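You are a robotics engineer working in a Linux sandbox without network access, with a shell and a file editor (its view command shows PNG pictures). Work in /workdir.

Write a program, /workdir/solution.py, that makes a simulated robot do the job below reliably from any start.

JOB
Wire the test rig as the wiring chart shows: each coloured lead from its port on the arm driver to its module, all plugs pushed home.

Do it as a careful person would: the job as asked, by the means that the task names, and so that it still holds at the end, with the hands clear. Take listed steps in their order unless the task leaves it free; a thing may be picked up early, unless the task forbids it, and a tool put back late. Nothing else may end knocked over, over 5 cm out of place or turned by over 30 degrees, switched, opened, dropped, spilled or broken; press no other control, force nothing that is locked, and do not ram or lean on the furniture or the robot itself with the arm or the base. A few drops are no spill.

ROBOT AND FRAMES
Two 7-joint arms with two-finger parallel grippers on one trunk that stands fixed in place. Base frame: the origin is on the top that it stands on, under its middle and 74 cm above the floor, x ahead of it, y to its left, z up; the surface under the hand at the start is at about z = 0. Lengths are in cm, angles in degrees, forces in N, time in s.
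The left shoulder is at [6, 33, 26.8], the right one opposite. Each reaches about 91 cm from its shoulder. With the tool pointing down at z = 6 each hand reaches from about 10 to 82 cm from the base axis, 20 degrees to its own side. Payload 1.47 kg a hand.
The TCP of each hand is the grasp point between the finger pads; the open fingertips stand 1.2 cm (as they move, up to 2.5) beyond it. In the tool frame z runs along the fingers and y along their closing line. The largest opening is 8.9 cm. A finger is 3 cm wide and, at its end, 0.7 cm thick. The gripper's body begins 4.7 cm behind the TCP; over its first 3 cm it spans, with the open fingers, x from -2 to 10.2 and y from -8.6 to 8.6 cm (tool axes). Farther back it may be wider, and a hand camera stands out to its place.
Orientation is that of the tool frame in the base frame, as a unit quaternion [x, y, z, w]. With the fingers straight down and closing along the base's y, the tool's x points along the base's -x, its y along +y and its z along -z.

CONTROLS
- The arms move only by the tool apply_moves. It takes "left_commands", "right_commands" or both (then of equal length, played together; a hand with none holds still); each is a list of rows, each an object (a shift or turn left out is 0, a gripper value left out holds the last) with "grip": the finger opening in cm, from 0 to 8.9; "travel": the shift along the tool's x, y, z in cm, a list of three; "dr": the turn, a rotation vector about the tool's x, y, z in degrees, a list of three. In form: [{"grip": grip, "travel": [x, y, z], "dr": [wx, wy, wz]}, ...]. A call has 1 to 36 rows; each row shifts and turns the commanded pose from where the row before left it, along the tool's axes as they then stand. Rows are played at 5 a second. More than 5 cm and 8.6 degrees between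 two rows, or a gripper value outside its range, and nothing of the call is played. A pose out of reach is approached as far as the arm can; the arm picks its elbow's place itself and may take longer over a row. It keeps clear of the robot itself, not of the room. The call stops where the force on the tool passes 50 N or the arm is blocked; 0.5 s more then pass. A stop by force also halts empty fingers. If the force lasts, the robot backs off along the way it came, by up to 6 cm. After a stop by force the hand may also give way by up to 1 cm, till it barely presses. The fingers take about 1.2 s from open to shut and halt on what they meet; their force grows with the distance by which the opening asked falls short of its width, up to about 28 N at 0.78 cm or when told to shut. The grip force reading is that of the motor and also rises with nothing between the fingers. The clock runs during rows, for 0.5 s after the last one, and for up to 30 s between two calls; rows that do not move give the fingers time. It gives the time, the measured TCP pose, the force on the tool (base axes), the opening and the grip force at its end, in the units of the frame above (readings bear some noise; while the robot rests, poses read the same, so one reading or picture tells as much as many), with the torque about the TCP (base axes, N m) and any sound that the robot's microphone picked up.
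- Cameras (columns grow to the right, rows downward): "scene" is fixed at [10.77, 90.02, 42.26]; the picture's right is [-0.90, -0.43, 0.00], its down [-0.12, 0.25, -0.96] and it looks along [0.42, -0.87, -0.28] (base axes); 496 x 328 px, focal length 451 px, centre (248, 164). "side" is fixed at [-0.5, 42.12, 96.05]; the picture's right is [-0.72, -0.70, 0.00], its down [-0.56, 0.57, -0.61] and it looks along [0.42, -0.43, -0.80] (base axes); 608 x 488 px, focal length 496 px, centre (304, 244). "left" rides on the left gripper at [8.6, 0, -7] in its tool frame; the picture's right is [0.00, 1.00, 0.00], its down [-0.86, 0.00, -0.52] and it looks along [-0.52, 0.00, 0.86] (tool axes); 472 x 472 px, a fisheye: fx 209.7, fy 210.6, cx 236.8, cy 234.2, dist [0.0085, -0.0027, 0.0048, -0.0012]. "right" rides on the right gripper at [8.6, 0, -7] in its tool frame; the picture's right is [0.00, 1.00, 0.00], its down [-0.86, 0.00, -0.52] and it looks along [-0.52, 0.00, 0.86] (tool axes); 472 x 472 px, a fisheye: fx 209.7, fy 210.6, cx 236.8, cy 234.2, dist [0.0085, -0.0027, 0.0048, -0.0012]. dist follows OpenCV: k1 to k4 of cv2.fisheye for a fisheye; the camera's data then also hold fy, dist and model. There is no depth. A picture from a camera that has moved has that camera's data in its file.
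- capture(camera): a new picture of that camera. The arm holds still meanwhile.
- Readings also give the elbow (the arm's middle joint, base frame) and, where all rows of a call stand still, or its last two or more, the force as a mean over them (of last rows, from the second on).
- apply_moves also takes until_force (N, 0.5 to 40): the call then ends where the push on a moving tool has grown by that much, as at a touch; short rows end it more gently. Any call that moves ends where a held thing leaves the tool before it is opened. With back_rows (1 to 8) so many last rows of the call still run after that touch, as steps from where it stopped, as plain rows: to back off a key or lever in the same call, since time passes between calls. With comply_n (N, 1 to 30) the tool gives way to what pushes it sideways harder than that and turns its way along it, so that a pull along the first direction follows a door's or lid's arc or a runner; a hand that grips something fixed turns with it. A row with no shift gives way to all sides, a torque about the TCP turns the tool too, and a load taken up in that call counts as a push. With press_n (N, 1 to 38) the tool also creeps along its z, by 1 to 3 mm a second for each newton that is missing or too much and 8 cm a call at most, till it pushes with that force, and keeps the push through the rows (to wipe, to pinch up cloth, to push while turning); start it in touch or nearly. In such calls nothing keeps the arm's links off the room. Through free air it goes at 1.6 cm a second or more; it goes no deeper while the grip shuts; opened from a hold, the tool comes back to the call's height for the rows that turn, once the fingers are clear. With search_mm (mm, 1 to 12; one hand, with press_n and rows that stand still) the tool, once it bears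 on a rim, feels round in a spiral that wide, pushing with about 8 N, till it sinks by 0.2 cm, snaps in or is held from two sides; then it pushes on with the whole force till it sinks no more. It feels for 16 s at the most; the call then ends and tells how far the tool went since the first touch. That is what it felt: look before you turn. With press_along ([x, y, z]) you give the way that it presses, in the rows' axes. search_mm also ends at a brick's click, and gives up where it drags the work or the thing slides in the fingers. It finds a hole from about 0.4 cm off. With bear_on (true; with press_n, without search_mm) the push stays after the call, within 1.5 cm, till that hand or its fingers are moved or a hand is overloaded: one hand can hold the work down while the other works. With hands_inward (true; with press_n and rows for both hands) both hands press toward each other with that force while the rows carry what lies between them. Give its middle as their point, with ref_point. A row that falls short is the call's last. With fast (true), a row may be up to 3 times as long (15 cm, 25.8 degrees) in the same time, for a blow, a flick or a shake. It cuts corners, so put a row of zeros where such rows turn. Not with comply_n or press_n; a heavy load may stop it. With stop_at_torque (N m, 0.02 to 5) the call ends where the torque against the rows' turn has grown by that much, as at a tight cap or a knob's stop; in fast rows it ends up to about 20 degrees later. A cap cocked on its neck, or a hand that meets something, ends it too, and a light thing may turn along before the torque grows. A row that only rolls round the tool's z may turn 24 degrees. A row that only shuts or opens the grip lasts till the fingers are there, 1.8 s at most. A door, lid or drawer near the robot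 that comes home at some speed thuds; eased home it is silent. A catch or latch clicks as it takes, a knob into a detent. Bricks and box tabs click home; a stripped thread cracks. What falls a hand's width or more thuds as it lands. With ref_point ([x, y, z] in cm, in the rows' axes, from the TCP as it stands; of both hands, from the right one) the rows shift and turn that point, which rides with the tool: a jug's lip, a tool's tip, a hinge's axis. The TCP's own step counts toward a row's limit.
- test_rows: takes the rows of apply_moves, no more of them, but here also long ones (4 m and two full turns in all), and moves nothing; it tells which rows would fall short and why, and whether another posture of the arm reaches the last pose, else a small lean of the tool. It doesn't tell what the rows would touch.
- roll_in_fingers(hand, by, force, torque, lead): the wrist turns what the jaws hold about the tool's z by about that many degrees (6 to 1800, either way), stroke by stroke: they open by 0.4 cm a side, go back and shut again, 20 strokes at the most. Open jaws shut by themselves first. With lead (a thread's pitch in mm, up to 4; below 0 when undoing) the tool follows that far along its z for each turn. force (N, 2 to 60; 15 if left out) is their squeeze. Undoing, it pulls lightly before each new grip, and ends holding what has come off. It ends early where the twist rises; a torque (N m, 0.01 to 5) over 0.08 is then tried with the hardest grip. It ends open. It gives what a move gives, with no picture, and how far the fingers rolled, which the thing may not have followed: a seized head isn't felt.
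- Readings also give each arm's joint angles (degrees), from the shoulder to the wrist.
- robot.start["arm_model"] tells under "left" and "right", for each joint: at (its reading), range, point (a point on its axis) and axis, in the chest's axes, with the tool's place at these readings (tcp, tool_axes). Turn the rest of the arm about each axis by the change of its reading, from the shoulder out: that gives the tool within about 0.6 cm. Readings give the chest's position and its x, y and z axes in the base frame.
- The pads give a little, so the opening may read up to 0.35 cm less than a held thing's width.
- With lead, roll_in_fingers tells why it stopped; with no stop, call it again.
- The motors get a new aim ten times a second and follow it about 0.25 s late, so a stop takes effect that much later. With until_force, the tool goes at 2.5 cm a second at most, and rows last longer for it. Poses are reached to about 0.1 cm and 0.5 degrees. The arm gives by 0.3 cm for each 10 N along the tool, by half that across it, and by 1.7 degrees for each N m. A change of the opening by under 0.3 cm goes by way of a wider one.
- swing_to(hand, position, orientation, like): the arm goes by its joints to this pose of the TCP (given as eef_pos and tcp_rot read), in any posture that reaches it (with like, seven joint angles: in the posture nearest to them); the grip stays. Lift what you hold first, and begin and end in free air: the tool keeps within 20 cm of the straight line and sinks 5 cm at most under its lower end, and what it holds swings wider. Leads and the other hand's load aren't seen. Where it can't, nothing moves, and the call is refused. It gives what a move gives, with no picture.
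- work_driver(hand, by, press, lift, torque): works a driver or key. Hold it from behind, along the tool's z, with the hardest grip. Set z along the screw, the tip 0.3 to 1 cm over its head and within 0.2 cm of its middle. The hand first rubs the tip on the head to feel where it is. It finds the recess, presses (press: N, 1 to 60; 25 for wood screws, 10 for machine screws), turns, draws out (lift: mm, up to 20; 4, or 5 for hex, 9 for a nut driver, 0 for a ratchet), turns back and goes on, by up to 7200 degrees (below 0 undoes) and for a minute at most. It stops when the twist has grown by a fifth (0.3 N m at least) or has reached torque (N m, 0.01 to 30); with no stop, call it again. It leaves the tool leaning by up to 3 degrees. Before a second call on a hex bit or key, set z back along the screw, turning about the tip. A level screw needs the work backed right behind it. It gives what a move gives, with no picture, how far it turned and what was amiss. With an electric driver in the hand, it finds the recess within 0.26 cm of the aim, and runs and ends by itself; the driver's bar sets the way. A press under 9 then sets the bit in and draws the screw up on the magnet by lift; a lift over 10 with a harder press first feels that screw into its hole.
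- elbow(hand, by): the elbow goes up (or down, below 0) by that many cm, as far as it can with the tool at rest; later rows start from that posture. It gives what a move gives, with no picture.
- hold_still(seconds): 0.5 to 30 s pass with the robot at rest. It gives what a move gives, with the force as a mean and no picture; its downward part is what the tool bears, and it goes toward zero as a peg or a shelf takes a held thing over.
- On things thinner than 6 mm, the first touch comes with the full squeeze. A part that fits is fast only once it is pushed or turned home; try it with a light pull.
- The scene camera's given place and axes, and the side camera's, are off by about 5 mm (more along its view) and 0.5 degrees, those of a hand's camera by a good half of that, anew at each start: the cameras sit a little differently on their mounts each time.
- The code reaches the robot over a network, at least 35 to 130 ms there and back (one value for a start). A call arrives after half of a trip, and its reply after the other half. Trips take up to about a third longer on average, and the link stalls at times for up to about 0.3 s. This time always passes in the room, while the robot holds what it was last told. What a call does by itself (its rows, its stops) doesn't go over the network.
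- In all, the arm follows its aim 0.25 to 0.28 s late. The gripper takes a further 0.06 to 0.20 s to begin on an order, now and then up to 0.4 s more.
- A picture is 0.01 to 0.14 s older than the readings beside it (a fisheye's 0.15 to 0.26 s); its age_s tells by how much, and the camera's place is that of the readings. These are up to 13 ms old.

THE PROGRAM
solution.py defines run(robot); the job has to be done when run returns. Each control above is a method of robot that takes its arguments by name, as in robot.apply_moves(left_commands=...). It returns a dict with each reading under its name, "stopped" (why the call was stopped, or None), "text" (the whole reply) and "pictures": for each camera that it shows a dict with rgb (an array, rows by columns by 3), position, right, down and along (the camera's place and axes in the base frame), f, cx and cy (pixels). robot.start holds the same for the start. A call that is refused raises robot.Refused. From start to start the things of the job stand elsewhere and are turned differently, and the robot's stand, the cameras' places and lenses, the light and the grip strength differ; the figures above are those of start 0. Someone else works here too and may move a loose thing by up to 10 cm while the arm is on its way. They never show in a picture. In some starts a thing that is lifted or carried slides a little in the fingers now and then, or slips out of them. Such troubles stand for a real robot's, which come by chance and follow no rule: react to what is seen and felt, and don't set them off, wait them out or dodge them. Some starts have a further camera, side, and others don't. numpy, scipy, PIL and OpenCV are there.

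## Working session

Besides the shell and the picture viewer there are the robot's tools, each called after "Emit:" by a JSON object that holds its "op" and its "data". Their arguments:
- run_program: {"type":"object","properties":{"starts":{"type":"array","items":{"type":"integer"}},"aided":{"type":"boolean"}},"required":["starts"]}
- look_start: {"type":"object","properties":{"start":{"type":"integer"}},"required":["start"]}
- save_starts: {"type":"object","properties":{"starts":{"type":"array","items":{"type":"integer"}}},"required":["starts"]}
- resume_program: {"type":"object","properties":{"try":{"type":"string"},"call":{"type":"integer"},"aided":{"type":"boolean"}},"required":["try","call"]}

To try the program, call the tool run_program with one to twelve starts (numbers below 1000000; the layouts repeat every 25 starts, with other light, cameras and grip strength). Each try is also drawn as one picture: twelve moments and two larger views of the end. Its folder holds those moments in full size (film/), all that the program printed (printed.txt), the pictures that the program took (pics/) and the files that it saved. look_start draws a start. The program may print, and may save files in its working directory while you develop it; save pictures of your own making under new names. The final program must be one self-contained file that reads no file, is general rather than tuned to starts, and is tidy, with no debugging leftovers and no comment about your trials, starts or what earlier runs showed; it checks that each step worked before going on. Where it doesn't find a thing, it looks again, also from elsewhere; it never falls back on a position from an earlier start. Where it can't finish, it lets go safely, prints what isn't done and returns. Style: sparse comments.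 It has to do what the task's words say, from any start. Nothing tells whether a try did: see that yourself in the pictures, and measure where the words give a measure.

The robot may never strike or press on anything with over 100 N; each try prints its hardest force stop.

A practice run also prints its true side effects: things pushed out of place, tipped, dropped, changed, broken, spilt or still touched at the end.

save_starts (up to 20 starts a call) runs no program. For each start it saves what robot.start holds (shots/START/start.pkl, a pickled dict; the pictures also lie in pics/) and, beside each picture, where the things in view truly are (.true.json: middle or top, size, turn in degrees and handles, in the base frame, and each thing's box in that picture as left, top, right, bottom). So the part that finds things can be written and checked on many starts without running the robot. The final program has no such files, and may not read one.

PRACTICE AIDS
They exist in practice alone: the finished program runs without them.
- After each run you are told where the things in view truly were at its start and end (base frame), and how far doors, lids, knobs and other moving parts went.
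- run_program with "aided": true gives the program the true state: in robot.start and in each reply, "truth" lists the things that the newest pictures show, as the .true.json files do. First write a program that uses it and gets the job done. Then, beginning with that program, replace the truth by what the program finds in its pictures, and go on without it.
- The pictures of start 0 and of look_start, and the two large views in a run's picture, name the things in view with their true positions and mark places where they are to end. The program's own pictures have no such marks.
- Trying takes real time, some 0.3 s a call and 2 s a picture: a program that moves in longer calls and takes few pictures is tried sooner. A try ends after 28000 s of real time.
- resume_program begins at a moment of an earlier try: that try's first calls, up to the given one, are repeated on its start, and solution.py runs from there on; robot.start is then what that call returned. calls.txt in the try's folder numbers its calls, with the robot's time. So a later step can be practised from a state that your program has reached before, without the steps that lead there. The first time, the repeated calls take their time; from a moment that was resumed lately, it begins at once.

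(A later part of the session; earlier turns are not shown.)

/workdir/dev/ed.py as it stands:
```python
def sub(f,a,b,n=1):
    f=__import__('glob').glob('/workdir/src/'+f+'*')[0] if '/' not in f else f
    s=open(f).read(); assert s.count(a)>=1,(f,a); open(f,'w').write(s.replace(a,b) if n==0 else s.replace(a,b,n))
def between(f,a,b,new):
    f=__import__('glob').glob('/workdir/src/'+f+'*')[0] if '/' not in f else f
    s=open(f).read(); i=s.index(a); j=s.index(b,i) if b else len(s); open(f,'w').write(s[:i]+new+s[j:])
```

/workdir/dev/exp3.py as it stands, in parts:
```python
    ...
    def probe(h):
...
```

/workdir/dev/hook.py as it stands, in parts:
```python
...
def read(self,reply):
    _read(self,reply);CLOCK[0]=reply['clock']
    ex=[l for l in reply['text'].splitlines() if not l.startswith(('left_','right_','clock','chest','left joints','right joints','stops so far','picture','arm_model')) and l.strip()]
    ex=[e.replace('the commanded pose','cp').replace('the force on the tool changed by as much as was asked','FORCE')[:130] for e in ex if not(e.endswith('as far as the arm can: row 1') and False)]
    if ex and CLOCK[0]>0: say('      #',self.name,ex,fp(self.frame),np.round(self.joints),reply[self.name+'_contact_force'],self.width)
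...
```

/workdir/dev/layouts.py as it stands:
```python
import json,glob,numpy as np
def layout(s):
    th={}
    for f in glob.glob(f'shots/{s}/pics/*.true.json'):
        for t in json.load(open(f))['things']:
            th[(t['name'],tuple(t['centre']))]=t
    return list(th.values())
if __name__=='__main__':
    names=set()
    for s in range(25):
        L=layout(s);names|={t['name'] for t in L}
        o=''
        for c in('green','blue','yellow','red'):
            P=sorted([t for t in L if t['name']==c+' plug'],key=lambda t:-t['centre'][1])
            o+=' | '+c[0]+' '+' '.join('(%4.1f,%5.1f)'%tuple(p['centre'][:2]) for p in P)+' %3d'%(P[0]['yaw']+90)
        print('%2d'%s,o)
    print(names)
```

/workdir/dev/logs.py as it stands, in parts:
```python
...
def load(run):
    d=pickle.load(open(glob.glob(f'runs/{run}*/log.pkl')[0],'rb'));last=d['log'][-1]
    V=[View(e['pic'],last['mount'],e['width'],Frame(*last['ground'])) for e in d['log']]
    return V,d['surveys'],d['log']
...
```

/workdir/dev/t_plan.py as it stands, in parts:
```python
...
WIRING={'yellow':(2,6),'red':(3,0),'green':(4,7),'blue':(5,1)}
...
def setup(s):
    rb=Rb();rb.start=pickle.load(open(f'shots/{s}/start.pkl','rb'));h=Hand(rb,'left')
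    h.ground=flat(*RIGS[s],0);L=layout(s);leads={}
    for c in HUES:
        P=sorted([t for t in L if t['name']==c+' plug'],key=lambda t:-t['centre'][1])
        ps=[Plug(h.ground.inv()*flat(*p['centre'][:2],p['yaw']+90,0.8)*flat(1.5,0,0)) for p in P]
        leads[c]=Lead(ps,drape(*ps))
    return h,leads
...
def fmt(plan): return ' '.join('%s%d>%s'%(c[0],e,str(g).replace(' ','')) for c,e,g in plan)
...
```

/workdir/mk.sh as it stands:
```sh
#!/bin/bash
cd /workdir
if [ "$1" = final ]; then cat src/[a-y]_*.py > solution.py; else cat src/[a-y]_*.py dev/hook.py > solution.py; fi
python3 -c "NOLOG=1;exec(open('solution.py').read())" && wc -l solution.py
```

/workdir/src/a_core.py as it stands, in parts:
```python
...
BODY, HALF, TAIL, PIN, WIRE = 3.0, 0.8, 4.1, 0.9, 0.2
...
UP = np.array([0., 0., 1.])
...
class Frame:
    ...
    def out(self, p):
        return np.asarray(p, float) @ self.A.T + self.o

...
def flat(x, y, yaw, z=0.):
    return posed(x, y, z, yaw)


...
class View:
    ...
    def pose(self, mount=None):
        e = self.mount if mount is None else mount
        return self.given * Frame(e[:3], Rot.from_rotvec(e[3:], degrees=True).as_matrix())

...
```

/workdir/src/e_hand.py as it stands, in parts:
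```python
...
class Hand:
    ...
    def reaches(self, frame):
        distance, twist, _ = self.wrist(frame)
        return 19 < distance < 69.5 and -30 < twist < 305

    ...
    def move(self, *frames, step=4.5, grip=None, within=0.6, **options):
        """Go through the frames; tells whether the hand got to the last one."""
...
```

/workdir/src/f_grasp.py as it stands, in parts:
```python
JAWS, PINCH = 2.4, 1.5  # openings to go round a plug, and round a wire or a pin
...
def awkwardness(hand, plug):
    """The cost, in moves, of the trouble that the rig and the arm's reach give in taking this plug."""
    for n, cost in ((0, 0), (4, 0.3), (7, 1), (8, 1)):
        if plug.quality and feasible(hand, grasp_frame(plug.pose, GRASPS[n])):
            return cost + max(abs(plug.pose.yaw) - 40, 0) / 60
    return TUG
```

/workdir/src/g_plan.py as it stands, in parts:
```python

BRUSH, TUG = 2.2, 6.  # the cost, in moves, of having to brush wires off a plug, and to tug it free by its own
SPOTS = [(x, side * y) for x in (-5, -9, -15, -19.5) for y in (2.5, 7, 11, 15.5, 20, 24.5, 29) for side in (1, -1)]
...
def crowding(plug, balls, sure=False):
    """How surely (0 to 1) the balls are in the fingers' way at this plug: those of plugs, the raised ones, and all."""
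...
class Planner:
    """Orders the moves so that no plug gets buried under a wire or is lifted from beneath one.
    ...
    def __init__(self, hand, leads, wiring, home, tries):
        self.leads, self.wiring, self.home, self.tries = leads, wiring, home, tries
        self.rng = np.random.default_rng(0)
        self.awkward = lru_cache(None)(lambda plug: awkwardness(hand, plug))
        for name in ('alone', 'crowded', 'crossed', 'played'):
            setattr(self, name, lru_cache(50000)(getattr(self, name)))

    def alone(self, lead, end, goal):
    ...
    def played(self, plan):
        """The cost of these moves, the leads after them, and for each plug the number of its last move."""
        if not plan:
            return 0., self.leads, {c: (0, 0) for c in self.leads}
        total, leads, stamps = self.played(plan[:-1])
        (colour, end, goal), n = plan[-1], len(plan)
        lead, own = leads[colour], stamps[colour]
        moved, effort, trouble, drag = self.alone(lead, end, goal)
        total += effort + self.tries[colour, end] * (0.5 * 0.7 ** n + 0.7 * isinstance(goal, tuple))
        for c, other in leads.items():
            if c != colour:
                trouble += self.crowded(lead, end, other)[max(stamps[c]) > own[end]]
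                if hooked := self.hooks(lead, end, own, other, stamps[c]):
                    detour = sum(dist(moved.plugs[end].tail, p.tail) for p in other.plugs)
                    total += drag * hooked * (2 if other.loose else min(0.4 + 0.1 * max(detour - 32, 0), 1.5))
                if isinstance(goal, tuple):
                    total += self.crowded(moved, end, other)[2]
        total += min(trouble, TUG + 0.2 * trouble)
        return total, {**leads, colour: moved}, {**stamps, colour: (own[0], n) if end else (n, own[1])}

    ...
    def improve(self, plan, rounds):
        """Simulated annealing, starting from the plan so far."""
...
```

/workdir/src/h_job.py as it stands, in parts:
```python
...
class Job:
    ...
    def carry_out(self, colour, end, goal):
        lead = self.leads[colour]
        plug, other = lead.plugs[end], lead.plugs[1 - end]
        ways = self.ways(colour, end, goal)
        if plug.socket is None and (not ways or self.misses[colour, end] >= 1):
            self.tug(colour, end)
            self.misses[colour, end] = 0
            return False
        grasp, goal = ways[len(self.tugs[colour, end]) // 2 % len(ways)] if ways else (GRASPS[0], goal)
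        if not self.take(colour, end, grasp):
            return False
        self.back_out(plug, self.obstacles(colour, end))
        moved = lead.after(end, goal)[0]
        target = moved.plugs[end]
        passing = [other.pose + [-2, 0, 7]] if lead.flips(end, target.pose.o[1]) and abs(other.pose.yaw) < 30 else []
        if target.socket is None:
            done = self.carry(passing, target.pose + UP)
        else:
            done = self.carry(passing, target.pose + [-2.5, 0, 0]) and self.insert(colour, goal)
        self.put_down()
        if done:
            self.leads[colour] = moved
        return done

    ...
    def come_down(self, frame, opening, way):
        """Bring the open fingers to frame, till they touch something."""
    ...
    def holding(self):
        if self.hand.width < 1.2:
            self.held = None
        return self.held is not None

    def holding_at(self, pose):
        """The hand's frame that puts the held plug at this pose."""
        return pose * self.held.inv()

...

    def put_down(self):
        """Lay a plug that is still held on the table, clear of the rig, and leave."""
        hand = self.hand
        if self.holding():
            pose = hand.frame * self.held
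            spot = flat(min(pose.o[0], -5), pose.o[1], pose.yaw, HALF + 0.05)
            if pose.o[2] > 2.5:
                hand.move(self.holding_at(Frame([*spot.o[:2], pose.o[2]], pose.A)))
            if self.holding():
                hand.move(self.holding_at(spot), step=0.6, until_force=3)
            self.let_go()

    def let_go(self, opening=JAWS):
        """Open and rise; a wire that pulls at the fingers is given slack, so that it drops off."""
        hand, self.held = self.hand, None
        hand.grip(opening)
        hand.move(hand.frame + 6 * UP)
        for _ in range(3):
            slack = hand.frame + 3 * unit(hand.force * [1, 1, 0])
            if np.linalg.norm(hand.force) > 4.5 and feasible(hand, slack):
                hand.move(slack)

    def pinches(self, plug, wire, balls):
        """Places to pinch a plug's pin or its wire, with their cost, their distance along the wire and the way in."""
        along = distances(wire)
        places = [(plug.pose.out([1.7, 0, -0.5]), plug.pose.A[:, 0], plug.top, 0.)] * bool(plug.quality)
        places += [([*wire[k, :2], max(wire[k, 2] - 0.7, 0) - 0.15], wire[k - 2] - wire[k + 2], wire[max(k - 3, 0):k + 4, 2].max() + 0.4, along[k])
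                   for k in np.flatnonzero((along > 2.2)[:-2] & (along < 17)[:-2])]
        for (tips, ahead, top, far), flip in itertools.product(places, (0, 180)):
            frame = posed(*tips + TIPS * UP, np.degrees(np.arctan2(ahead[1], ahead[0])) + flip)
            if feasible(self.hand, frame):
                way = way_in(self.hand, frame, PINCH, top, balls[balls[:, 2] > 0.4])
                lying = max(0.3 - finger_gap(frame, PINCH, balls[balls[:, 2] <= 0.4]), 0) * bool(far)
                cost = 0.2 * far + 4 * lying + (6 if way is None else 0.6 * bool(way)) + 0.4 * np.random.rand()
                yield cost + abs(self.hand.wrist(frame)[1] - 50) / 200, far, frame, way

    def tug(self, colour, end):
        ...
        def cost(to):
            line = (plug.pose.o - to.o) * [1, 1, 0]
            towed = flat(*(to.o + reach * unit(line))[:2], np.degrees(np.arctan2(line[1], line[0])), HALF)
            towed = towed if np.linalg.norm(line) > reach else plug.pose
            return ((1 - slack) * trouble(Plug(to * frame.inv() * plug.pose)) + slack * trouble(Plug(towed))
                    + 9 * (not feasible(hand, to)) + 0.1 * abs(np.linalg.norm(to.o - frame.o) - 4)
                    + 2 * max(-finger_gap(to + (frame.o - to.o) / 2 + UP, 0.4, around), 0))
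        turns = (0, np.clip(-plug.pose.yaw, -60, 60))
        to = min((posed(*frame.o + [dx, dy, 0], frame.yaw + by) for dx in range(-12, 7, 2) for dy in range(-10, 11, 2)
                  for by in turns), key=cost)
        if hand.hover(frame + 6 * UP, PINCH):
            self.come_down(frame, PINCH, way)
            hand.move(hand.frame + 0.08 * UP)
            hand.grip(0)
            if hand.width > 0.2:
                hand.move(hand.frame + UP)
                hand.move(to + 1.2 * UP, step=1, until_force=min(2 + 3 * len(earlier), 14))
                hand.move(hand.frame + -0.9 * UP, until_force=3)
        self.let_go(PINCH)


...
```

```bash
cd /workdir && cut -c1-200 runs/018_start218/log.txt | grep -v "green\|^$\|blue" | head -50; python3 - <<'E'
import pickle,re,collections,numpy as np
o=pickle.load(open('runs/018_start218/probe.pkl','rb'))
for k in sorted(o,key=lambda k:(round(k[8][1]/12),k[8][0])):
    t=k[5]
    print(k[:4],'d%.0f tw%.0f'%k[8][:2],'ok' if k[6] else 'NOSWING','.' if 'every' in t else re.sub('left hand would fall short: ','',t)[:70],np.round(k[7]).astype(int))
E
```

```text
   3/630.8 straighten [  33.    3.  -49.  124.   11.   83. -166.] [  32.  -18.    1.  131.    0.   66. -147.]
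  32/646.6 __init__ S0 True
        red   None (-5.48 -18.62 0.85 y-16 p0.4) q0.91 | None (-8.38 -15.58 0.86 y-51 p0.5) q0.89 L=37.8
        yellow2 (0.05 6.90 4.00 y0 p0.0) q0.90 | None (-8.36 -12.08 0.86 y-22 p-1.0) q0.93 L=37.9
  43/662.8       # left ["stopped in row 5 (left hand): FORCE; cp now lies on the row's line, as far along as the tool got"] (-7.03 -12.77 3.90 y-22 p0.3) [  49.   17.    9.  131.   -4.   32. -141.] [
  43/662.8 come_down want (-6.79 -12.73 2.80 y-22 p0.0) got (-7.03 -12.77 3.90 y-22 p0.3) way []
  47/664.8 grip 0.0 -> 0.01
  49/666.4 grip 1.5 -> 1.47
  50/667.5 tug None hand (-7.06 -12.56 9.97 y-22 p0.3) [  47    8   10  130   -2   41 -143] w=1.47 
  50/667.5 defaultdict(<class 'list'>, {('yellow', 1): [0.0]})
  78/683.6 __init__ S1 True
        red   None (-5.48 -18.62 0.81 y-16 p0.1) q0.92 | None (-8.38 -15.62 0.86 y-50 p0.6) q0.89 L=37.9
        yellow2 (0.03 6.90 4.00 y0 p0.0) q0.89 | None (-8.42 -12.22 0.85 y-24 p-0.8) q0.93 L=37.9
  87/699.7 grip 0.0 -> 0.00
  94/705.5 grip 1.5 -> 1.47
  96/706.6       # left ["stopped in row 3 (left hand): FORCE; cp now lies on the row's line, as far along as the tool got"] (-13.75 -9.74 3.26 y-37 p0.1) [  47.   10.   16.  144.   -6.   27. -149.] [
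  96/706.6 come_down want (-13.66 -9.64 2.32 y-37 p0.0) got (-13.75 -9.74 3.26 y-37 p0.1) way ['(-13.26 -7.44 3.42 y-37 p0.0)', '(-13.66 -9.64 3.42 y-37 p0.0)']
  99/708.6 grip 0.0 -> 0.00
 101/709.9 grip 1.5 -> 1.48
 103/710.9 tug None hand (-13.86 -9.64 9.28 y-37 p0.1) [  46   -1   18  142    0   38 -153] w=1.48 
 103/710.9 defaultdict(<class 'list'>, {('yellow', 1): [0.0], ('red', 1): [np.float64(3.8345842567552006)]})
 134/727.1 __init__ S2 True
        red   None (-8.36 -16.90 0.87 y-49 p0.4) q0.85 | None (-5.95 -19.08 0.82 y-17 p0.1) q0.84 L=6.8
        yellow2 (0.04 6.90 4.00 y0 p0.0) q0.92 | None (-8.51 -13.76 0.85 y-28 p0.0) q0.93 L=38.1
(20, 10, -30, 15) d15 tw-43 NOSWING row 2, 3, 4, 5, 6, 7 (row 2: the arm would meet the robot's body; shor [-136   55  147  146  -25  100 -173]
(20, -25, -30, 15) d15 tw-43 NOSWING row 2, 3, 4, 5, 6, 7 (row 2: the arm would meet the robot's body; shor [ -99   56  146  146  -26  100 -172]
(20, -25, -45, 0) d20 tw-45 ok row 1, 2, 3, 4, 5 (row 1: the arm would meet the robot's body; short b [ -86   84  144  152  -38  106 -172]
(20, 10, -45, 0) d20 tw-45 ok row 1, 2, 3, 4, 5, 6 (row 1: the arm would meet the robot's body; shor [-121   84  144  152  -37  106 -173]
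(23, 10, -45, 0) d23 tw-45 ok row 5 (row 5: the arm would meet the robot's body; short by 4.3 cm and [-120   79  140  149  -40  102 -175]
(23, -25, -45, 0) d23 tw-45 ok row 5 (row 5: the arm would meet the robot's body; short by 4.0 cm and [ -79   83  139  148  -43  107 -170]
(26, 10, -45, 0) d26 tw-45 ok . [-116   76  135  145  -44  101 -175]
(26, -25, -45, 0) d26 tw-45 ok . [ -73   83  135  144  -48  108 -169]
(29, 10, -45, 0) d29 tw-45 ok . [ -98   87  132  139  -54  113 -166]
(29, -25, -45, 0) d29 tw-45 ok . [ -71   79  131  140  -50  105 -171]
(33, 10, -45, 0) d33 tw-45 ok . [ -92   87  129  133  -59  115 -166]
(33, -25, -45, 0) d33 tw-45 ok . [ -68   74  126  134  -52  102 -174]
(23, 10, -30, 15) d18 tw-41 ok . [ -61  -34   23  142 -152  -65  -72]
(23, -25, -30, 15) d18 tw-41 NOSWING row 5, 6, 7 (row 5: the arm would meet the robot's body; short by 2.3  [ -96   51  142  142  -28   98 -173]
(26, -25, -30, 15) d21 tw-39 ok row 3, 4, 5 (row 3: the arm would meet the robot's body; short by 1.5  [ -84   94  139  154  -51   99 -159]
(26, 10, -30, 15) d21 tw-39 ok . [ -65  -29   30  137 -150  -63  -70]
(29, 10, -30, 15) d24 tw-38 ok . [-108   98  136  150  -59  105 -155]
(29, -25, -30, 15) d24 tw-38 ok . [ -85   86  134  151  -53   92 -162]
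(20, 10, -45, -15) d25 tw-34 ok . [ -97   83  137  143  -40  123 -154]
(20, -25, -45, -15) d25 tw-34 ok . [ -74   72  138  145  -36  114 -166]
(33, -25, -30, 15) d28 tw-37 ok . [ -84   77  129  146  -54   84 -165]
(33, 10, -30, 15) d28 tw-37 ok . [-101   97  132  144  -65  106 -154]
(23, 10, -45, -15) d28 tw-36 ok . [ -97   78  133  140  -43  120 -160]
(23, -25, -45, -15) d28 tw-36 ok . [ -69   72  134  141  -41  115 -165]
(26, 10, -45, -15) d31 tw-36 ok . [ -92   79  130  135  -47  122 -159]
(26, -25, -45, -15) d31 tw-36 ok . [ -63   73  129  136  -45  116 -165]
(29, 10, -45, -15) d34 tw-37 ok . [ -91   75  126  131  -49  119 -163]
(29, -25, -45, -15) d34 tw-37 ok . [ -66   63  126  132  -44  109 -172]
(33, 10, -45, -15) d38 tw-38 ok . [ -84   75  122  124  -54  121 -165]
(33, -25, -45, -15) d38 tw-38 ok . [ -59   62  120  126  -48  110 -174]
(20, 10, -15, 15) d14 tw-22 NOSWING row 4, 5, 6, 7 (row 4: the arm would meet the robot's body; short by 0 [-150   49  153  146  -17   95 -170]
(20, -25, -15, 15) d14 tw-22 NOSWING row 5, 6, 7 (row 5: the arm would meet the robot's body; short by 2.7  [-119   48  156  147  -16   94 -172]
(23, 10, -15, 15) d17 tw-21 ok . [ -71  -41   29  144 -147  -67  -64]
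(23, -25, -15, 15) d17 tw-21 NOSWING row 5, 6, 7 (row 5: the arm would meet the robot's body; short by 1.8  [-120   41  155  143  -15   91 -175]
(26, -25, -15, 15) d20 tw-20 ok row 3, 4, 5 (row 3: the arm would meet the robot's body; short by 2.8  [ -91   86  141  156  -49   92 -148]
(26, 10, -15, 15) d20 tw-20 ok . [  40  -76  -35  158  -40   81 -158]
(20, -25, -30, 0) d20 tw-30 ok row 1, 2, 3, 4, 5 (row 1: the arm would meet the robot's body; short b [ -93   79  145  153  -35  102 -163]
(20, 10, -30, 0) d20 tw-30 ok . [  45  -75  -32  154  -31   97 -169]
(29, 10, -15, 15) d23 tw-19 ok row 4, 5 (row 4: the arm would meet the robot's body; short by 2.2 cm  [-103  100  138  150  -62  111 -136]
(29, -25, -15, 15) d23 tw-19 ok row 4, 5, 6 (row 4: the arm would meet the robot's body; short by 0.9  [ -91   80  137  153  -51   86 -150]
(23, 10, -30, 0) d23 tw-30 ok . [  47  -69  -36  151  -33   93 -170]
(23, -25, -30, 0) d23 tw-30 ok row 4, 5 (row 4: the arm would meet the robot's body; short by 1.5 cm  [ -62   97  140  146  -48  121 -142]
(20, -25, -30, -15) d26 tw-23 ok . [ -78   71  137  144  -34  112 -155]
(20, 10, -30, -15) d26 tw-23 ok row 2 (row 2: the arm would meet the robot's body; short by 0.8 cm and [ -89   92  136  141  -40  130 -132]
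(26, 10, -30, 0) d26 tw-30 ok . [ -87  102  140  141  -55  129 -138]
(26, -25, -30, 0) d26 tw-30 ok . [ -79   77  135  145  -45  102 -159]
(33, 10, -15, 15) d27 tw-19 ok . [-106   90  131  146  -64  100 -141]
(33, -25, -15, 15) d27 tw-19 ok . [ -90   69  132  148  -51   78 -153]
(23, -25, -30, -15) d29 tw-24 ok . [ -78   64  134  141  -36  108 -159]
(23, 10, -30, -15) d29 tw-24 ok . [ -83   95  134  136  -45  134 -131]
(29, 10, -30, 0) d29 tw-30 ok . [ -94   91  133  138  -56  118 -147]
(29, -25, -30, 0) d29 tw-30 ok . [ -78   71  131  141  -46   98 -162]
(26, -25, -30, -15) d32 tw-24 ok . [ -69   66  128  136  -40  110 -156]
(26, 10, -30, -15) d32 tw-24 ok . [ -89   84  129  133  -47  125 -142]
(33, 10, -30, 0) d33 tw-30 ok . [ -88   91  130  132  -61  120 -149]
(33, -25, -30, 0) d33 tw-30 ok . [ -78   61  126  136  -45   91 -167]
(29, 10, -30, -15) d35 tw-25 ok . [ -93   73  125  130  -47  117 -151]
(29, -25, -30, -15) d35 tw-25 ok . [ -68   60  124  131  -41  107 -161]
(33, 10, -30, -15) d39 tw-25 ok . [ -84   76  122  122  -53  122 -150]
(33, -25, -30, -15) d39 tw-25 ok . [ -66   51  118  125  -40  101 -168]
(20, -25, -15, 0) d20 tw-15 ok row 4, 5, 6 (row 4: the arm would meet the robot's body; short by 2.0  [ -90   81  145  152  -36  104 -146]
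(20, 10, -15, 0) d20 tw-15 ok row 1, 2, 3, 4, 5, 6 (row 1: the arm would meet the robot's body; shor [ -95  102  145  149  -44  126 -121]
(23, 10, -15, 0) d23 tw-15 ok row 4, 5 (row 4: the arm would meet the robot's body; short by 1.7 cm  [ -97   97  140  146  -48  122 -127]
(23, -25, -15, 0) d23 tw-15 ok row 4, 5 (row 4: the arm would meet the robot's body; short by 1.7 cm  [ -83   80  140  149  -41  104 -143]
(26, 10, -15, 0) d26 tw-15 ok . [ -95   94  137  142  -52  120 -130]
(26, -25, -15, 0) d26 tw-15 ok . [ -79   76  135  145  -44  102 -144]
(20, -25, -15, -15) d26 tw-11 ok . [ -81   70  136  144  -32  110 -143]
(20, 10, -15, -15) d26 tw-11 ok . [ -94   91  135  141  -39  126 -122]
(29, 10, -15, 0) d29 tw-15 ok . [ -93   92  133  138  -56  119 -132]
(29, -25, -15, 0) d29 tw-15 ok . [ -75   74  131  141  -48  101 -144]
(23, -25, -15, -15) d29 tw-12 ok . [ -80   65  132  140  -34  106 -146]
(23, 10, -15, -15) d29 tw-12 ok . [ -93   88  132  137  -42  125 -125]
(26, 10, -15, -15) d32 tw-12 ok . [ -91   85  129  132  -46  124 -128]
(26, -25, -15, -15) d32 tw-12 ok . [ -76   60  128  135  -35  104 -149]
(33, 10, -15, 0) d33 tw-15 ok . [ -90   89  129  132  -60  117 -135]
(33, -25, -15, 0) d33 tw-15 ok . [ -70   71  126  135  -51   99 -146]
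(29, 10, -15, -15) d35 tw-12 ok . [ -89   82  125  128  -48  122 -132]
(29, -25, -15, -15) d35 tw-12 ok . [ -74   55  124  131  -36  101 -152]
(33, 10, -15, -15) d39 tw-13 ok . [ -89   72  120  122  -49  116 -140]
(33, -25, -15, -15) d39 tw-13 ok . [ -71   46  118  125  -34   97 -158]
(20, -25, 0, 15) d14 tw0 NOSWING row 5, 6, 7 (row 5: the arm would meet the robot's body; short by 2.7  [-140   44  169  147   -6   91 -172]
(20, 10, 0, 15) d14 tw0 ok row 3, 4, 5 (row 3: joint 2, 4 at its end (1 is at the shoulder); shor [  30  -86  -21  164  -30   88 -146]
(23, -25, 0, 15) d17 tw0 NOSWING row 5, 6, 7 (row 5: the arm would meet the robot's body; short by 0.9  [-134   38  164  143   -8   89 -170]
(23, 10, 0, 15) d17 tw0 ok row 5 (row 5: joint 4 at its end (1 is at the shoulder); short by 4.7  [  29  -77  -24  162  -32   81 -148]
(26, -25, 0, 15) d20 tw0 ok row 4, 5, 6 (row 4: the arm would meet the robot's body; short by 1.9  [ -90   84  143  156  -50   93 -132]
(26, 10, 0, 15) d20 tw0 ok . [  24  -67  -24  160  -29   72 -154]
(20, -25, 0, 0) d20 tw0 NOSWING . [  23  -18    9  131    3   66 -149]
(20, 10, 0, 0) d20 tw0 NOSWING . [ -25  -35   18  145 -153  -69  -90]
(29, 10, 0, 15) d23 tw0 ok row 4, 5 (row 4: the arm would meet the robot's body; short by 2.8 cm  [-101   98  139  150  -63  112 -119]
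(29, -25, 0, 15) d23 tw0 ok . [ -85   81  138  153  -54   92 -130]
(23, 10, 0, 0) d23 tw0 ok row 4 (row 4: the arm would meet the robot's body; short by 1.0 cm and [-106   90  139  147  -46  114 -119]
(23, -25, 0, 0) d23 tw0 ok . [ -89   76  141  150  -38   99 -133]
(26, 10, 0, 0) d26 tw0 ok . [-101   90  136  143  -51  115 -118]
(26, -25, 0, 0) d26 tw0 ok . [ -87   70  136  146  -40   96 -135]
(20, 10, 0, -15) d26 tw0 ok . [-105   84  134  142  -36  118 -118]
(20, -25, 0, -15) d26 tw0 ok . [ -82   73  135  144  -32  109 -129]
(33, 10, 0, 15) d27 tw0 ok . [-113   79  132  147  -60   92 -129]
(33, -25, 0, 15) d27 tw0 ok . [ -80   76  132  147  -59   89 -130]
(29, 10, 0, 0) d29 tw0 ok . [ -94   92  133  138  -56  118 -117]
(29, -25, 0, 0) d29 tw0 ok . [ -84   66  132  142  -42   93 -136]
(23, 10, 0, -15) d29 tw0 ok . [-100   84  130  138  -40  119 -117]
(23, -25, 0, -15) d29 tw0 ok . [ -80   67  131  140  -33  106 -133]
(26, 10, 0, -15) d32 tw0 ok . [ -95   83  128  133  -44  119 -118]
(26, -25, 0, -15) d32 tw0 ok . [ -78   62  127  136  -34  103 -135]
(33, 10, 0, 0) d33 tw0 ok . [ -86   93  131  132  -62  122 -118]
(33, -25, 0, 0) d33 tw0 ok . [ -77   63  126  136  -46   92 -136]
(29, 10, 0, -15) d35 tw0 ok . [ -89   86  126  127  -48  122 -116]
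(29, -25, 0, -15) d35 tw0 ok . [ -76   55  123  131  -34  100 -140]
(33, 10, 0, -15) d39 tw0 ok . [ -96   65  118  123  -43  107 -132]
(33, -25, 0, -15) d39 tw0 ok . [ -73   46  117  125  -32   95 -146]
(20, -25, -45, 15) d16 tw298 ok . [ -29  -37   20  145 -152  -70  -92]
(20, 10, -45, 15) d16 tw298 ok . [ -34  -32    2  143 -163  -64  -73]
(23, -25, -45, 15) d19 tw301 ok row 3, 4, 5 (row 3: joint 2, 7 at its end (1 is at the shoulder); shor [ -83  102  141  155  -48  105 -172]
(23, 10, -45, 15) d19 tw301 ok . [ -89  -40   38  143 -141  -76 -105]
(26, 10, -45, 15) d22 tw303 ok . [ -87  -33   42  137 -141  -71  -98]
(26, -25, -45, 15) d22 tw303 ok row 3, 4, 5 (row 3: joint 2, 7 at its end (1 is at the shoulder); shor [ -85   94  137  152  -50   98 -175]
(29, 10, -45, 15) d25 tw304 ok . [ -98  -33   53  132 -137  -73  -99]
(29, -25, -45, 15) d25 tw304 ok row 4, 5 (row 4: joint 2, 7 at its end (1 is at the shoulder); short b [ -80   92  133  149  -54   98 -174]
(33, -25, -45, 15) d29 tw306 ok row 4, 5 (row 4: joint 2, 7 at its end (1 is at the shoulder); short b [ -75   88  128  143  -58   95 -175]
(33, 10, -45, 15) d29 tw306 ok row 4, 5 (row 4: joint 2, 7 at its end (1 is at the shoulder); short b [-101   98  131  142  -63  106 -170]
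```

```bash
cd /workdir && python3 - <<'E'
exec(open('dev/ed.py').read())
sub('e',"return 19 < distance < 69.5 and -30 < twist < 305","return (19.5 if twist > 4 else 25.5) < distance < 69.5 and -36 < twist < 300")
sub('h',"""            self.come_down(frame, PINCH, way)
            hand.move(hand.frame + 0.08 * UP)
""","""            self.come_down(frame, PINCH, way)
            hand.move(hand.frame + (0.08 * UP - 0.7 * (not along) * plug.pose.A[:, 0]), step=0.4, within=0.15)
            frame, to = hand.frame, to + (hand.frame.o - frame.o) * [1, 1, 0]
""")
sub('h',"plug.pose.out([1.7, 0, -0.5])","plug.pose.out([2.3, 0, -0.5])")
sub('h',"            frame, to = hand.frame, to + (hand.frame.o - frame.o) * [1, 1, 0]\n","")
E
cat dev/t_plan.py
```

```text
exec(open('dev/lib.py').read());exec(open('dev/layouts.py').read().split("if __name__")[0])
WIRING={'yellow':(2,6),'red':(3,0),'green':(4,7),'blue':(5,1)}
class Rb: pass
def setup(s):
    rb=Rb();rb.start=pickle.load(open(f'shots/{s}/start.pkl','rb'));h=Hand(rb,'left')
    h.ground=flat(*RIGS[s],0);L=layout(s);leads={}
    for c in HUES:
        P=sorted([t for t in L if t['name']==c+' plug'],key=lambda t:-t['centre'][1])
        ps=[Plug(h.ground.inv()*flat(*p['centre'][:2],p['yaw']+90,0.8)*flat(1.5,0,0)) for p in P]
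        leads[c]=Lead(ps,drape(*ps))
    return h,leads
def draw(leads,k=4):
    im=np.full((42*k,76*k,3),255,np.uint8);px=lambda p:(int((38-p[1])*k),int((3-p[0])*k))
    for c,l in leads.items():
        cv2.polylines(im,[np.array([px(a) for a in l.wire])],False,BGR[c],1,cv2.LINE_AA)
        for p in l.plugs: cv2.fillPoly(im,[np.array([px(a) for a in p.pose.out([[0,.8,0],[0,-.8,0],[-3,-.8,0],[-3,.8,0]])])],BGR[c])
    for y in SOCKETS: cv2.circle(im,px((0.5,y)),2,(0,0,0),-1)
    im[-1]=0;im[:,-1]=0
    return im
def fmt(plan): return ' '.join('%s%d>%s'%(c[0],e,str(g).replace(' ','')) for c,e,g in plan)
RIGS={0: (42.5, 7.0), 1: (42.5, 7.0), 2: (42.5, 7.0), 3: (47.5, 12.0), 4: (47.5, 7.0), 5: (42.5, 7.3), 6: (46.8, 7.0), 7: (47.5, 12.0), 8: (42.5, 7.0), 9: (42.0, 7.2), 10: (42.5, 7.0), 11: (42.5, 7.0), 12: (42.5, 7.0), 13: (37.5, 7.0), 14: (42.5, 12.0), 15: (47.4, 12.0), 16: (47.5, 7.0), 17: (42.5, 7.0), 18: (37.5, 7.0), 19: (42.5, 7.0), 20: (42.9, 7.2), 21: (47.5, 12.0), 22: (47.5, 17.0), 23: (42.5, 7.0), 24: (42.5, 7.0)}
def parse(t):
    C={c[0]:c for c in HUES};return [(C[m[0]],int(m[1]),eval(m[3:])) for m in t.split()]
def strip(P,plan):
    L=dict(P.leads);row=[draw(L)];last=0
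    for n,(c,e,g) in enumerate(plan):
        L[c]=L[c].after(e,g)[0];im=draw(L);k=P.cost(plan[:n+1]);cv2.putText(im,'%s %.1f'%(fmt([(c,e,g)]),k-last),(5,160),0,0.45,(0,0,0));last=k;row.append(im)
    return row
```

```bash
cd /workdir && python3 - <<'E'
exec(open('dev/ed.py').read())
sub('g',"""        self.awkward = lru_cache(None)(lambda plug: awkwardness(hand, plug))
""","""        self.awkward = lru_cache(None)(lambda plug: awkwardness(hand, plug))
        plugs = {(c, e): plug for c, lead in leads.items() for e, plug in enumerate(lead.plugs)}
        self.neighbours = {a: [b for b in plugs if b != a and crowding(plugs[a], plugs[b].balls, True)[0] > 0.5] for a in plugs}
""")
sub('g',"""        total += min(trouble, TUG + 0.2 * trouble)
""","""        if not own[end] and any(not stamps[c][e] for c, e in self.neighbours[colour, end]):
            trouble = max(trouble, TUG)
        total += min(trouble, TUG + 0.2 * trouble)
""")
sub('g',"(0.5 * 0.7 ** n + 0.7 * isinstance(goal, tuple))","(0.7 ** n + isinstance(goal, tuple))")
sub('g',"BRUSH, TUG = 2.2, 6.","BRUSH, TUG = 2.2, 5.")
between('h',"    def put_down(self):","    def let_go(",'''    def put_down(self, *elsewhere):
        """Lay a plug that is still held on the table, clear of the rig, and leave."""
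        hand = self.hand
        if not self.holding():
            return
        for pose in (hand.frame * self.held, *elsewhere):
            spot, now = flat(min(pose.o[0], -5), pose.o[1], pose.yaw, HALF + 0.05), hand.frame * self.held
            if now.o[2] > 2.5:
                hand.move(self.holding_at(spot + (now.o[2] - spot.o[2]) * UP))
            if not self.holding() or hand.move(self.holding_at(spot), step=0.6, until_force=3) or hand.stopped:
                break
        self.let_go()

''')
sub('h',"""        self.put_down()
        if done:""","""        self.put_down(plug.pose)
        if done:""")
E
cat > /tmp/t.py <<'E'
exec(open('dev/t_plan.py').read())
from multiprocessing import Pool
def f(s):
    h,L=setup(s);P=Planner(h,L,WIRING,{},Counter());p=P.improve([],6)
    return '%2d %.1f %s  awk %s'%(s,P.cost(p),fmt(p),[round(P.awkward(q),1) for l in L.values() for q in l.plugs])
with Pool(4) as p:
    for r in p.imap(f,range(25)): print(r)
E
nproc; time python3 /tmp/t.py
```

```text
2
 0 18.9 b0>(-15,24.5) y0>2 y1>6 g1>(-9,-7) g0>4 r0>3 r1>0 g1>7 b0>1 b1>5  awk [0.0, 0.0, 0.0, 0.0, 0.0, 0.0, 0.0, 0.0]
 1 18.9 y0>2 y1>6 g1>4 r0>(-19.5,-2.5) g0>7 b1>5 b0>1 r0>3 r1>0  awk [0.0, 0.0, 0.0, 0.0, 0.0, 0.0, 0.0, 0.0]
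 2 16.9 g1>(-19.5,-7) y1>6 b0>1 b1>(-15,7) y0>2 b1>5 g0>4 r0>3 r1>0 g1>7  awk [0.0, 0.0, 0.0, 0.0, 0.0, 0.0, 0.0, 0.0]
 3 17.2 y0>2 r0>(-19.5,-7) y1>6 g1>4 g0>7 b1>5 b0>1 r0>3 r1>0  awk [0.0, 0.0, 0.0, 0.0, 0.0, 0.0, 0.3, 0.0]
 4 18.3 r0>(-19.5,2.5) y1>6 b0>1 b1>5 y0>2 r0>3 g1>4 g0>7 r1>0  awk [0.0, 0.0, 0.0, 0.0, 0.0, 0.0, 0.0, 0.0]
 5 16.6 g1>(-19.5,-15.5) g0>(-19.5,11) y1>6 b0>1 y0>2 b1>5 r0>3 r1>0 g0>4 g1>7  awk [0.0, 0.0, 0.0, 0.0, 0.0, 0.0, 0.0, 0.0]
 6 18.2 r0>(-15,15.5) b0>1 y1>6 y0>2 b1>5 r1>3 g1>4 g0>7 r0>0  awk [0.0, 0.0, 0.3, 0.0, 0.0, 0.0, 0.0, 0.0]
 7 18.9 y1>6 r0>(-19.5,7) b0>1 y0>2 b1>5 r1>3 g1>4 g0>7 r0>0  awk [0.0, 0.0, 0.0, 0.0, 1.0, 0.0, 0.3, 0.0]
 8 21.8 g1>(-19.5,2.5) y0>2 r0>(-19.5,-7) y1>6 g1>4 g0>7 b1>5 b0>1 r0>3 r1>0  awk [0.0, 0.0, 0.0, 0.0, 0.0, 0.0, 0.0, 0.0]
 9 18.3 r0>(-19.5,11) y0>2 y1>6 g1>4 g0>7 b1>5 b0>1 r1>3 r0>0  awk [0.0, 0.0, 0.0, 0.3, 0.0, 0.0, 0.0, 0.0]
10 17.5 y1>6 b0>1 b1>5 y0>2 r0>(-19.5,11) r1>3 g1>4 g0>7 r0>0  awk [0.0, 0.0, 0.0, 0.0, 0.0, 0.0, 0.0, 0.0]
11 20.0 r1>(-15,-24.5) r0>(-19.5,7) y0>2 y1>6 g1>4 g0>7 b0>1 b1>5 r1>3 r0>0  awk [0.0, 0.0, 0.0, 0.0, 0.0, 0.0, 0.0, 0.0]
12 19.7 r0>(-19.5,-7) y0>2 y1>6 r1>(-19.5,-20) g1>4 g0>7 b1>5 b0>1 r0>3 r1>0  awk [0.0, 0.0, 0.0, 0.3, 0.0, 0.0, 0.3, 0.0]
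13 18.3 g1>(-19.5,-11) b0>1 y0>2 y1>6 b1>5 g0>4 r0>3 r1>0 g1>7  awk [0.0, 0.0, 0.0, 0.0, 1.0, 0.0, 0.0, 0.0]
14 17.8 b1>5 b0>1 y0>2 g1>(-19.5,-11) y1>6 g0>4 r0>3 r1>0 g1>7  awk [0.0, 0.0, 0.0, 0.0, 0.0, 0.0, 0.0, 0.0]
15 17.3 y1>6 b0>1 b1>5 y0>2 g1>4 r0>3 r1>0 g0>7  awk [0.0, 0.0, 0.0, 0.0, 0.0, 0.0, 0.0, 0.3]
16 19.0 b0>1 y0>2 g1>(-19.5,-11) y1>6 b1>5 g0>4 r0>3 r1>0 g1>7  awk [0.0, 0.0, 0.0, 0.0, 0.0, 0.0, 0.0, 0.0]
17 19.3 b1>(-19.5,2.5) y0>2 y1>6 b1>5 b0>1 g1>(-19.5,-11) g0>4 r0>3 r1>0 g1>7  awk [0.0, 0.0, 0.0, 0.0, 0.0, 0.0, 0.0, 0.0]
18 19.4 y0>2 r0>(-15,-15.5) g1>(-19.5,-11) y1>6 b1>5 b0>1 g0>4 r0>3 r1>0 g1>7  awk [0.0, 0.0, 0.0, 0.0, 0.0, 0.0, 1.0, 0.0]
19 19.1 g1>(-19.5,11) b0>1 g0>(-19.5,20) r0>3 r1>0 y0>2 y1>6 b1>5 g1>4 g0>7  awk [0.0, 0.0, 0.0, 0.3, 0.0, 0.0, 0.0, 0.0]
20 19.0 y1>6 b1>5 b0>1 y0>2 g1>4 r0>3 r1>0 g0>7  awk [0.0, 0.0, 0.0, 0.0, 0.0, 0.0, 0.0, 0.0]
21 16.6 y1>6 b0>1 y0>2 b1>5 r0>3 g1>4 g0>7 r1>0  awk [0.0, 0.0, 0.0, 0.0, 0.0, 0.0, 0.0, 0.0]
22 19.5 b0>1 b1>(-9,7) y1>6 b1>5 y0>2 g1>(-19.5,-11) g0>4 r0>3 r1>0 g1>7  awk [0.0, 0.0, 0.0, 0.0, 0.0, 0.0, 0.0, 0.0]
23 17.8 y0>(-19.5,-2.5) b0>1 b1>5 y0>2 y1>6 g1>4 r0>3 r1>0 g0>7  awk [0.0, 0.0, 0.0, 0.0, 0.0, 0.0, 0.0, 0.0]
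24 19.6 b0>1 b1>5 y1>6 y0>2 r0>3 r1>(-19.5,-15.5) g1>4 g0>7 r1>0  awk [0.0, 0.0, 0.0, 0.0, 0.0, 0.0, 0.0, 0.0]
real	7m13.505s
user	11m49.846s
sys	0m4.650s
```

```bash
cd /workdir && ./mk.sh
```

```text
1461 solution.py
```

Emit:
{"op": "run_program", "data": {"starts": [318,302,323,320]}}

```text
start 318: the program ran to its end; ended at 1251 s after 810 calls; force stops 0; side effects: none; picture: runs/019_start318/film.png
truly, at the start (base frame, cm): yellow lead middle [14.1, -1.3, 0.4]; yellow plug middle [24.2, 5.6, 0.8], turned -68.0 degrees; yellow plug middle [25.9, -0.2, 0.8], turned -71.0 degrees; red lead middle [15.6, -5.9, 0.4]; red plug middle [27.7, -7.3, 0.8], turned -114.0 degrees; red plug middle [24.9, -13.8, 0.8], turned -113.0 degrees; green lead middle [18.3, 22.9, 0.4]; green plug middle [26.4, 31.8, 0.8], turned -59.0 degrees; green plug middle [30.3, 25.7, 0.8], turned -65.0 degrees; blue lead middle [22.3, 23.2, 0.4]; blue plug middle [34.0, 19.2, 0.8], turned -127.0 degrees; blue plug middle [29.4, 13.3, 0.8], turned -122.0 degrees; clamp plate middle [33.0, -37.0, 2.3], turned -90.0 degrees; rubber pad middle [25.0, -30.8, 1.4], turned -90.0 degrees; vacuum pump middle [25.0, -37.8, 3.8], turned -90.0 degrees; large parts board middle [24.5, -37.0, 1.0], turned -90.0 degrees
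truly, at the end (base frame, cm): yellow lead middle [25.7, 2.8, 1.9]; yellow plug middle [35.9, 13.9, 4.0], turned -90.0 degrees; yellow plug middle [35.9, -8.5, 4.0], turned -90.0 degrees; red lead middle [27.8, 16.4, 3.1]; red plug middle [35.9, 9.2, 4.0], turned -89.0 degrees; red plug middle [35.9, 31.4, 4.0], turned -88.0 degrees; green lead middle [26.7, -3.9, 3.4]; green plug middle [35.9, -17.5, 4.1], turned 89.0 degrees; green plug middle [36.0, 4.7, 4.0], turned -90.0 degrees; blue lead middle [26.0, 12.4, 2.1]; blue plug middle [36.0, 22.5, 4.0], turned -89.0 degrees; blue plug middle [36.0, 0.1, 4.0], turned -91.0 degrees; leaflet middle [50.9, -62.0, 15.4], turned -90.0 degrees; clamp plate middle [33.0, -37.0, 2.3], turned -90.0 degrees; relay middle [25.0, -44.0, 2.4], turned -90.0 degrees; vacuum pump middle [25.0, -37.8, 3.8], turned -90.0 degrees
All leads are plugged in as the chart shows.

start 302: the program ran to its end; ended at 584 s after 355 calls; force stops 0; side effects: none; picture: runs/019_start302/film.png
truly, at the start (base frame, cm): yellow lead middle [27.5, -4.1, 0.3]; yellow plug middle [38.1, 1.9, 0.8], turned -78.0 degrees; yellow plug middle [39.6, -5.1, 0.8], turned -78.0 degrees; red lead middle [21.7, -21.3, 0.3]; red plug middle [30.4, -13.0, 0.8], turned -61.0 degrees; red plug middle [33.8, -19.3, 0.8], turned -61.0 degrees; green lead middle [16.4, 20.9, 0.3]; green plug middle [25.7, 28.8, 0.8], turned -67.0 degrees; green plug middle [28.5, 22.2, 0.8], turned -67.0 degrees; blue lead middle [27.8, 16.1, 0.3]; blue plug middle [39.1, 20.7, 0.8], turned -85.0 degrees; blue plug middle [39.8, 13.6, 0.8], turned -85.0 degrees; folded red t-shirt middle [24.0, 53.8, 3.1], turned -89.0 degrees; folded red t-shirt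 middle [24.3, 54.2, 1.0], turned -91.0 degrees
truly, at the end (base frame, cm): yellow lead middle [30.7, 2.8, 2.0]; yellow plug middle [41.0, 13.9, 4.0], turned -90.0 degrees; yellow plug middle [41.0, -8.5, 4.0], turned -90.0 degrees; red lead middle [31.6, 20.1, 3.8]; red plug middle [41.0, 9.3, 4.1], turned -90.0 degrees; red plug middle [41.0, 31.5, 4.1], turned -90.0 degrees; green lead middle [30.7, -6.2, 2.2]; green plug middle [40.9, 4.7, 4.0], turned -90.0 degrees; green plug middle [41.0, -17.5, 4.1], turned -90.0 degrees; blue lead middle [30.7, 11.1, 2.1]; blue plug middle [40.9, 22.5, 4.1], turned -90.0 degrees; blue plug middle [40.9, 0.1, 4.1], turned -90.0 degrees; relay middle [30.0, -44.0, 2.4], turned -90.0 degrees; vacuum pump middle [30.0, -37.8, 3.8], turned -90.0 degrees; clamp plate middle [38.0, -37.0, 2.3], turned -90.0 degrees; large parts board middle [29.5, -37.0, 1.0], turned -90.0 degrees
All leads are plugged in as the chart shows.

start 323: the program ran to its end; ended at 495 s after 284 calls; force stops 0; side effects: none; picture: runs/019_start323/film.png
truly, at the start (base frame, cm): yellow lead middle [19.7, 3.2, 0.3]; yellow plug middle [31.9, 2.6, 0.8], turned -110.0 degrees; yellow plug middle [29.4, -4.1, 0.8], turned -110.0 degrees; red lead middle [25.4, -22.2, 0.3]; red plug middle [35.1, -15.4, 0.8], turned -67.0 degrees; red plug middle [37.9, -22.0, 0.8], turned -67.0 degrees; green lead middle [16.4, 22.7, 0.3]; green plug middle [26.1, 30.1, 0.8], turned -70.0 degrees; green plug middle [28.6, 23.3, 0.8], turned -70.0 degrees; blue lead middle [24.7, 17.6, 0.3]; blue plug middle [37.2, 20.8, 0.8], turned -110.0 degrees; blue plug middle [34.7, 14.0, 0.8], turned -110.0 degrees; rubber pad middle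 [30.0, -30.8, 1.4], turned -90.0 degrees; clamp plate middle [38.0, -37.0, 2.3], turned -90.0 degrees; vacuum pump middle [30.0, -37.8, 3.8], turned -90.0 degrees; thumb nut middle [21.7, -30.8, 1.5], turned -90.0 degrees
truly, at the end (base frame, cm): yellow lead middle [30.8, 2.8, 2.0]; yellow plug middle [41.0, 13.9, 4.0], turned -90.0 degrees; yellow plug middle [40.9, -8.5, 4.1], turned -90.0 degrees; red lead middle [31.6, 20.2, 3.2]; red plug middle [40.9, 9.3, 4.1], turned -90.0 degrees; red plug middle [40.9, 31.5, 4.1], turned -90.0 degrees; green lead middle [31.6, -6.2, 3.5]; green plug middle [41.0, -17.5, 4.0], turned -90.0 degrees; green plug middle [40.9, 4.7, 4.1], turned -90.0 degrees; blue lead middle [31.1, 10.1, 1.9]; blue plug middle [40.9, 22.5, 4.1], turned -90.0 degrees; blue plug middle [40.9, 0.1, 4.1], turned -90.0 degrees; relay middle [30.0, -44.0, 2.4], turned -90.0 degrees; vacuum pump middle [30.0, -37.8, 3.8], turned -90.0 degrees; clamp plate middle [38.0, -37.0, 2.3], turned -90.0 degrees; leaflet middle [55.9, -62.0, 15.4], turned -90.0 degrees
All leads are plugged in as the chart shows.

start 320: the program ran to its end; ended at 1508 s after 876 calls; force stops 0; side effects: none; picture: runs/019_start320/film.png
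truly, at the start (base frame, cm): yellow lead middle [24.4, 3.0, 0.3]; yellow plug middle [36.1, 6.5, 0.8], turned -90.0 degrees; yellow plug middle [36.0, -0.7, 0.8], turned -90.0 degrees; red lead middle [23.5, -16.7, 0.3]; red plug middle [33.4, -9.5, 0.8], turned -71.0 degrees; red plug middle [35.7, -16.3, 0.8], turned -71.0 degrees; green lead middle [18.9, 20.1, 0.5]; green plug middle [27.4, 28.8, 0.8], turned -64.0 degrees; green plug middle [30.9, 22.6, 0.8], turned -60.0 degrees; blue lead middle [19.5, 17.5, 0.4]; blue plug middle [31.4, 15.2, 0.8], turned -119.0 degrees; blue plug middle [28.0, 8.7, 0.8], turned -116.0 degrees; rubber pad middle [30.0, -30.8, 1.4], turned -90.0 degrees; clamp plate middle [38.0, -37.0, 2.3], turned -90.0 degrees; thumb nut middle [21.7, -30.8, 1.5], turned -90.0 degrees; vacuum pump middle [30.0, -37.8, 3.8], turned -90.0 degrees
truly, at the end (base frame, cm): yellow lead middle [30.7, 2.8, 1.9]; yellow plug middle [40.9, 13.8, 4.0], turned -88.0 degrees; yellow plug middle [41.0, -8.4, 4.0], turned -92.0 degrees; red lead middle [31.6, 20.1, 3.1]; red plug middle [40.9, 9.3, 4.0], turned -90.0 degrees; red plug middle [40.9, 31.5, 4.1], turned -90.0 degrees; green lead middle [31.8, -6.3, 3.3]; green plug middle [41.0, -17.4, 4.0], turned -91.0 degrees; green plug middle [40.9, 4.7, 4.1], turned -89.0 degrees; blue lead middle [37.0, 15.0, 2.8]; blue plug middle [31.1, 18.5, 0.8], turned -3.0 degrees; blue plug middle [41.0, 0.1, 4.0], turned -91.0 degrees; relay middle [30.0, -44.0, 2.4], turned -90.0 degrees; vacuum pump middle [30.0, -37.8, 3.8], turned -90.0 degrees; clamp plate middle [38.0, -37.0, 2.3], turned -90.0 degrees; large parts board middle [29.5, -37.0, 1.0], turned -90.0 degrees
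Stopped: debug time limit
Not done: blue.
```

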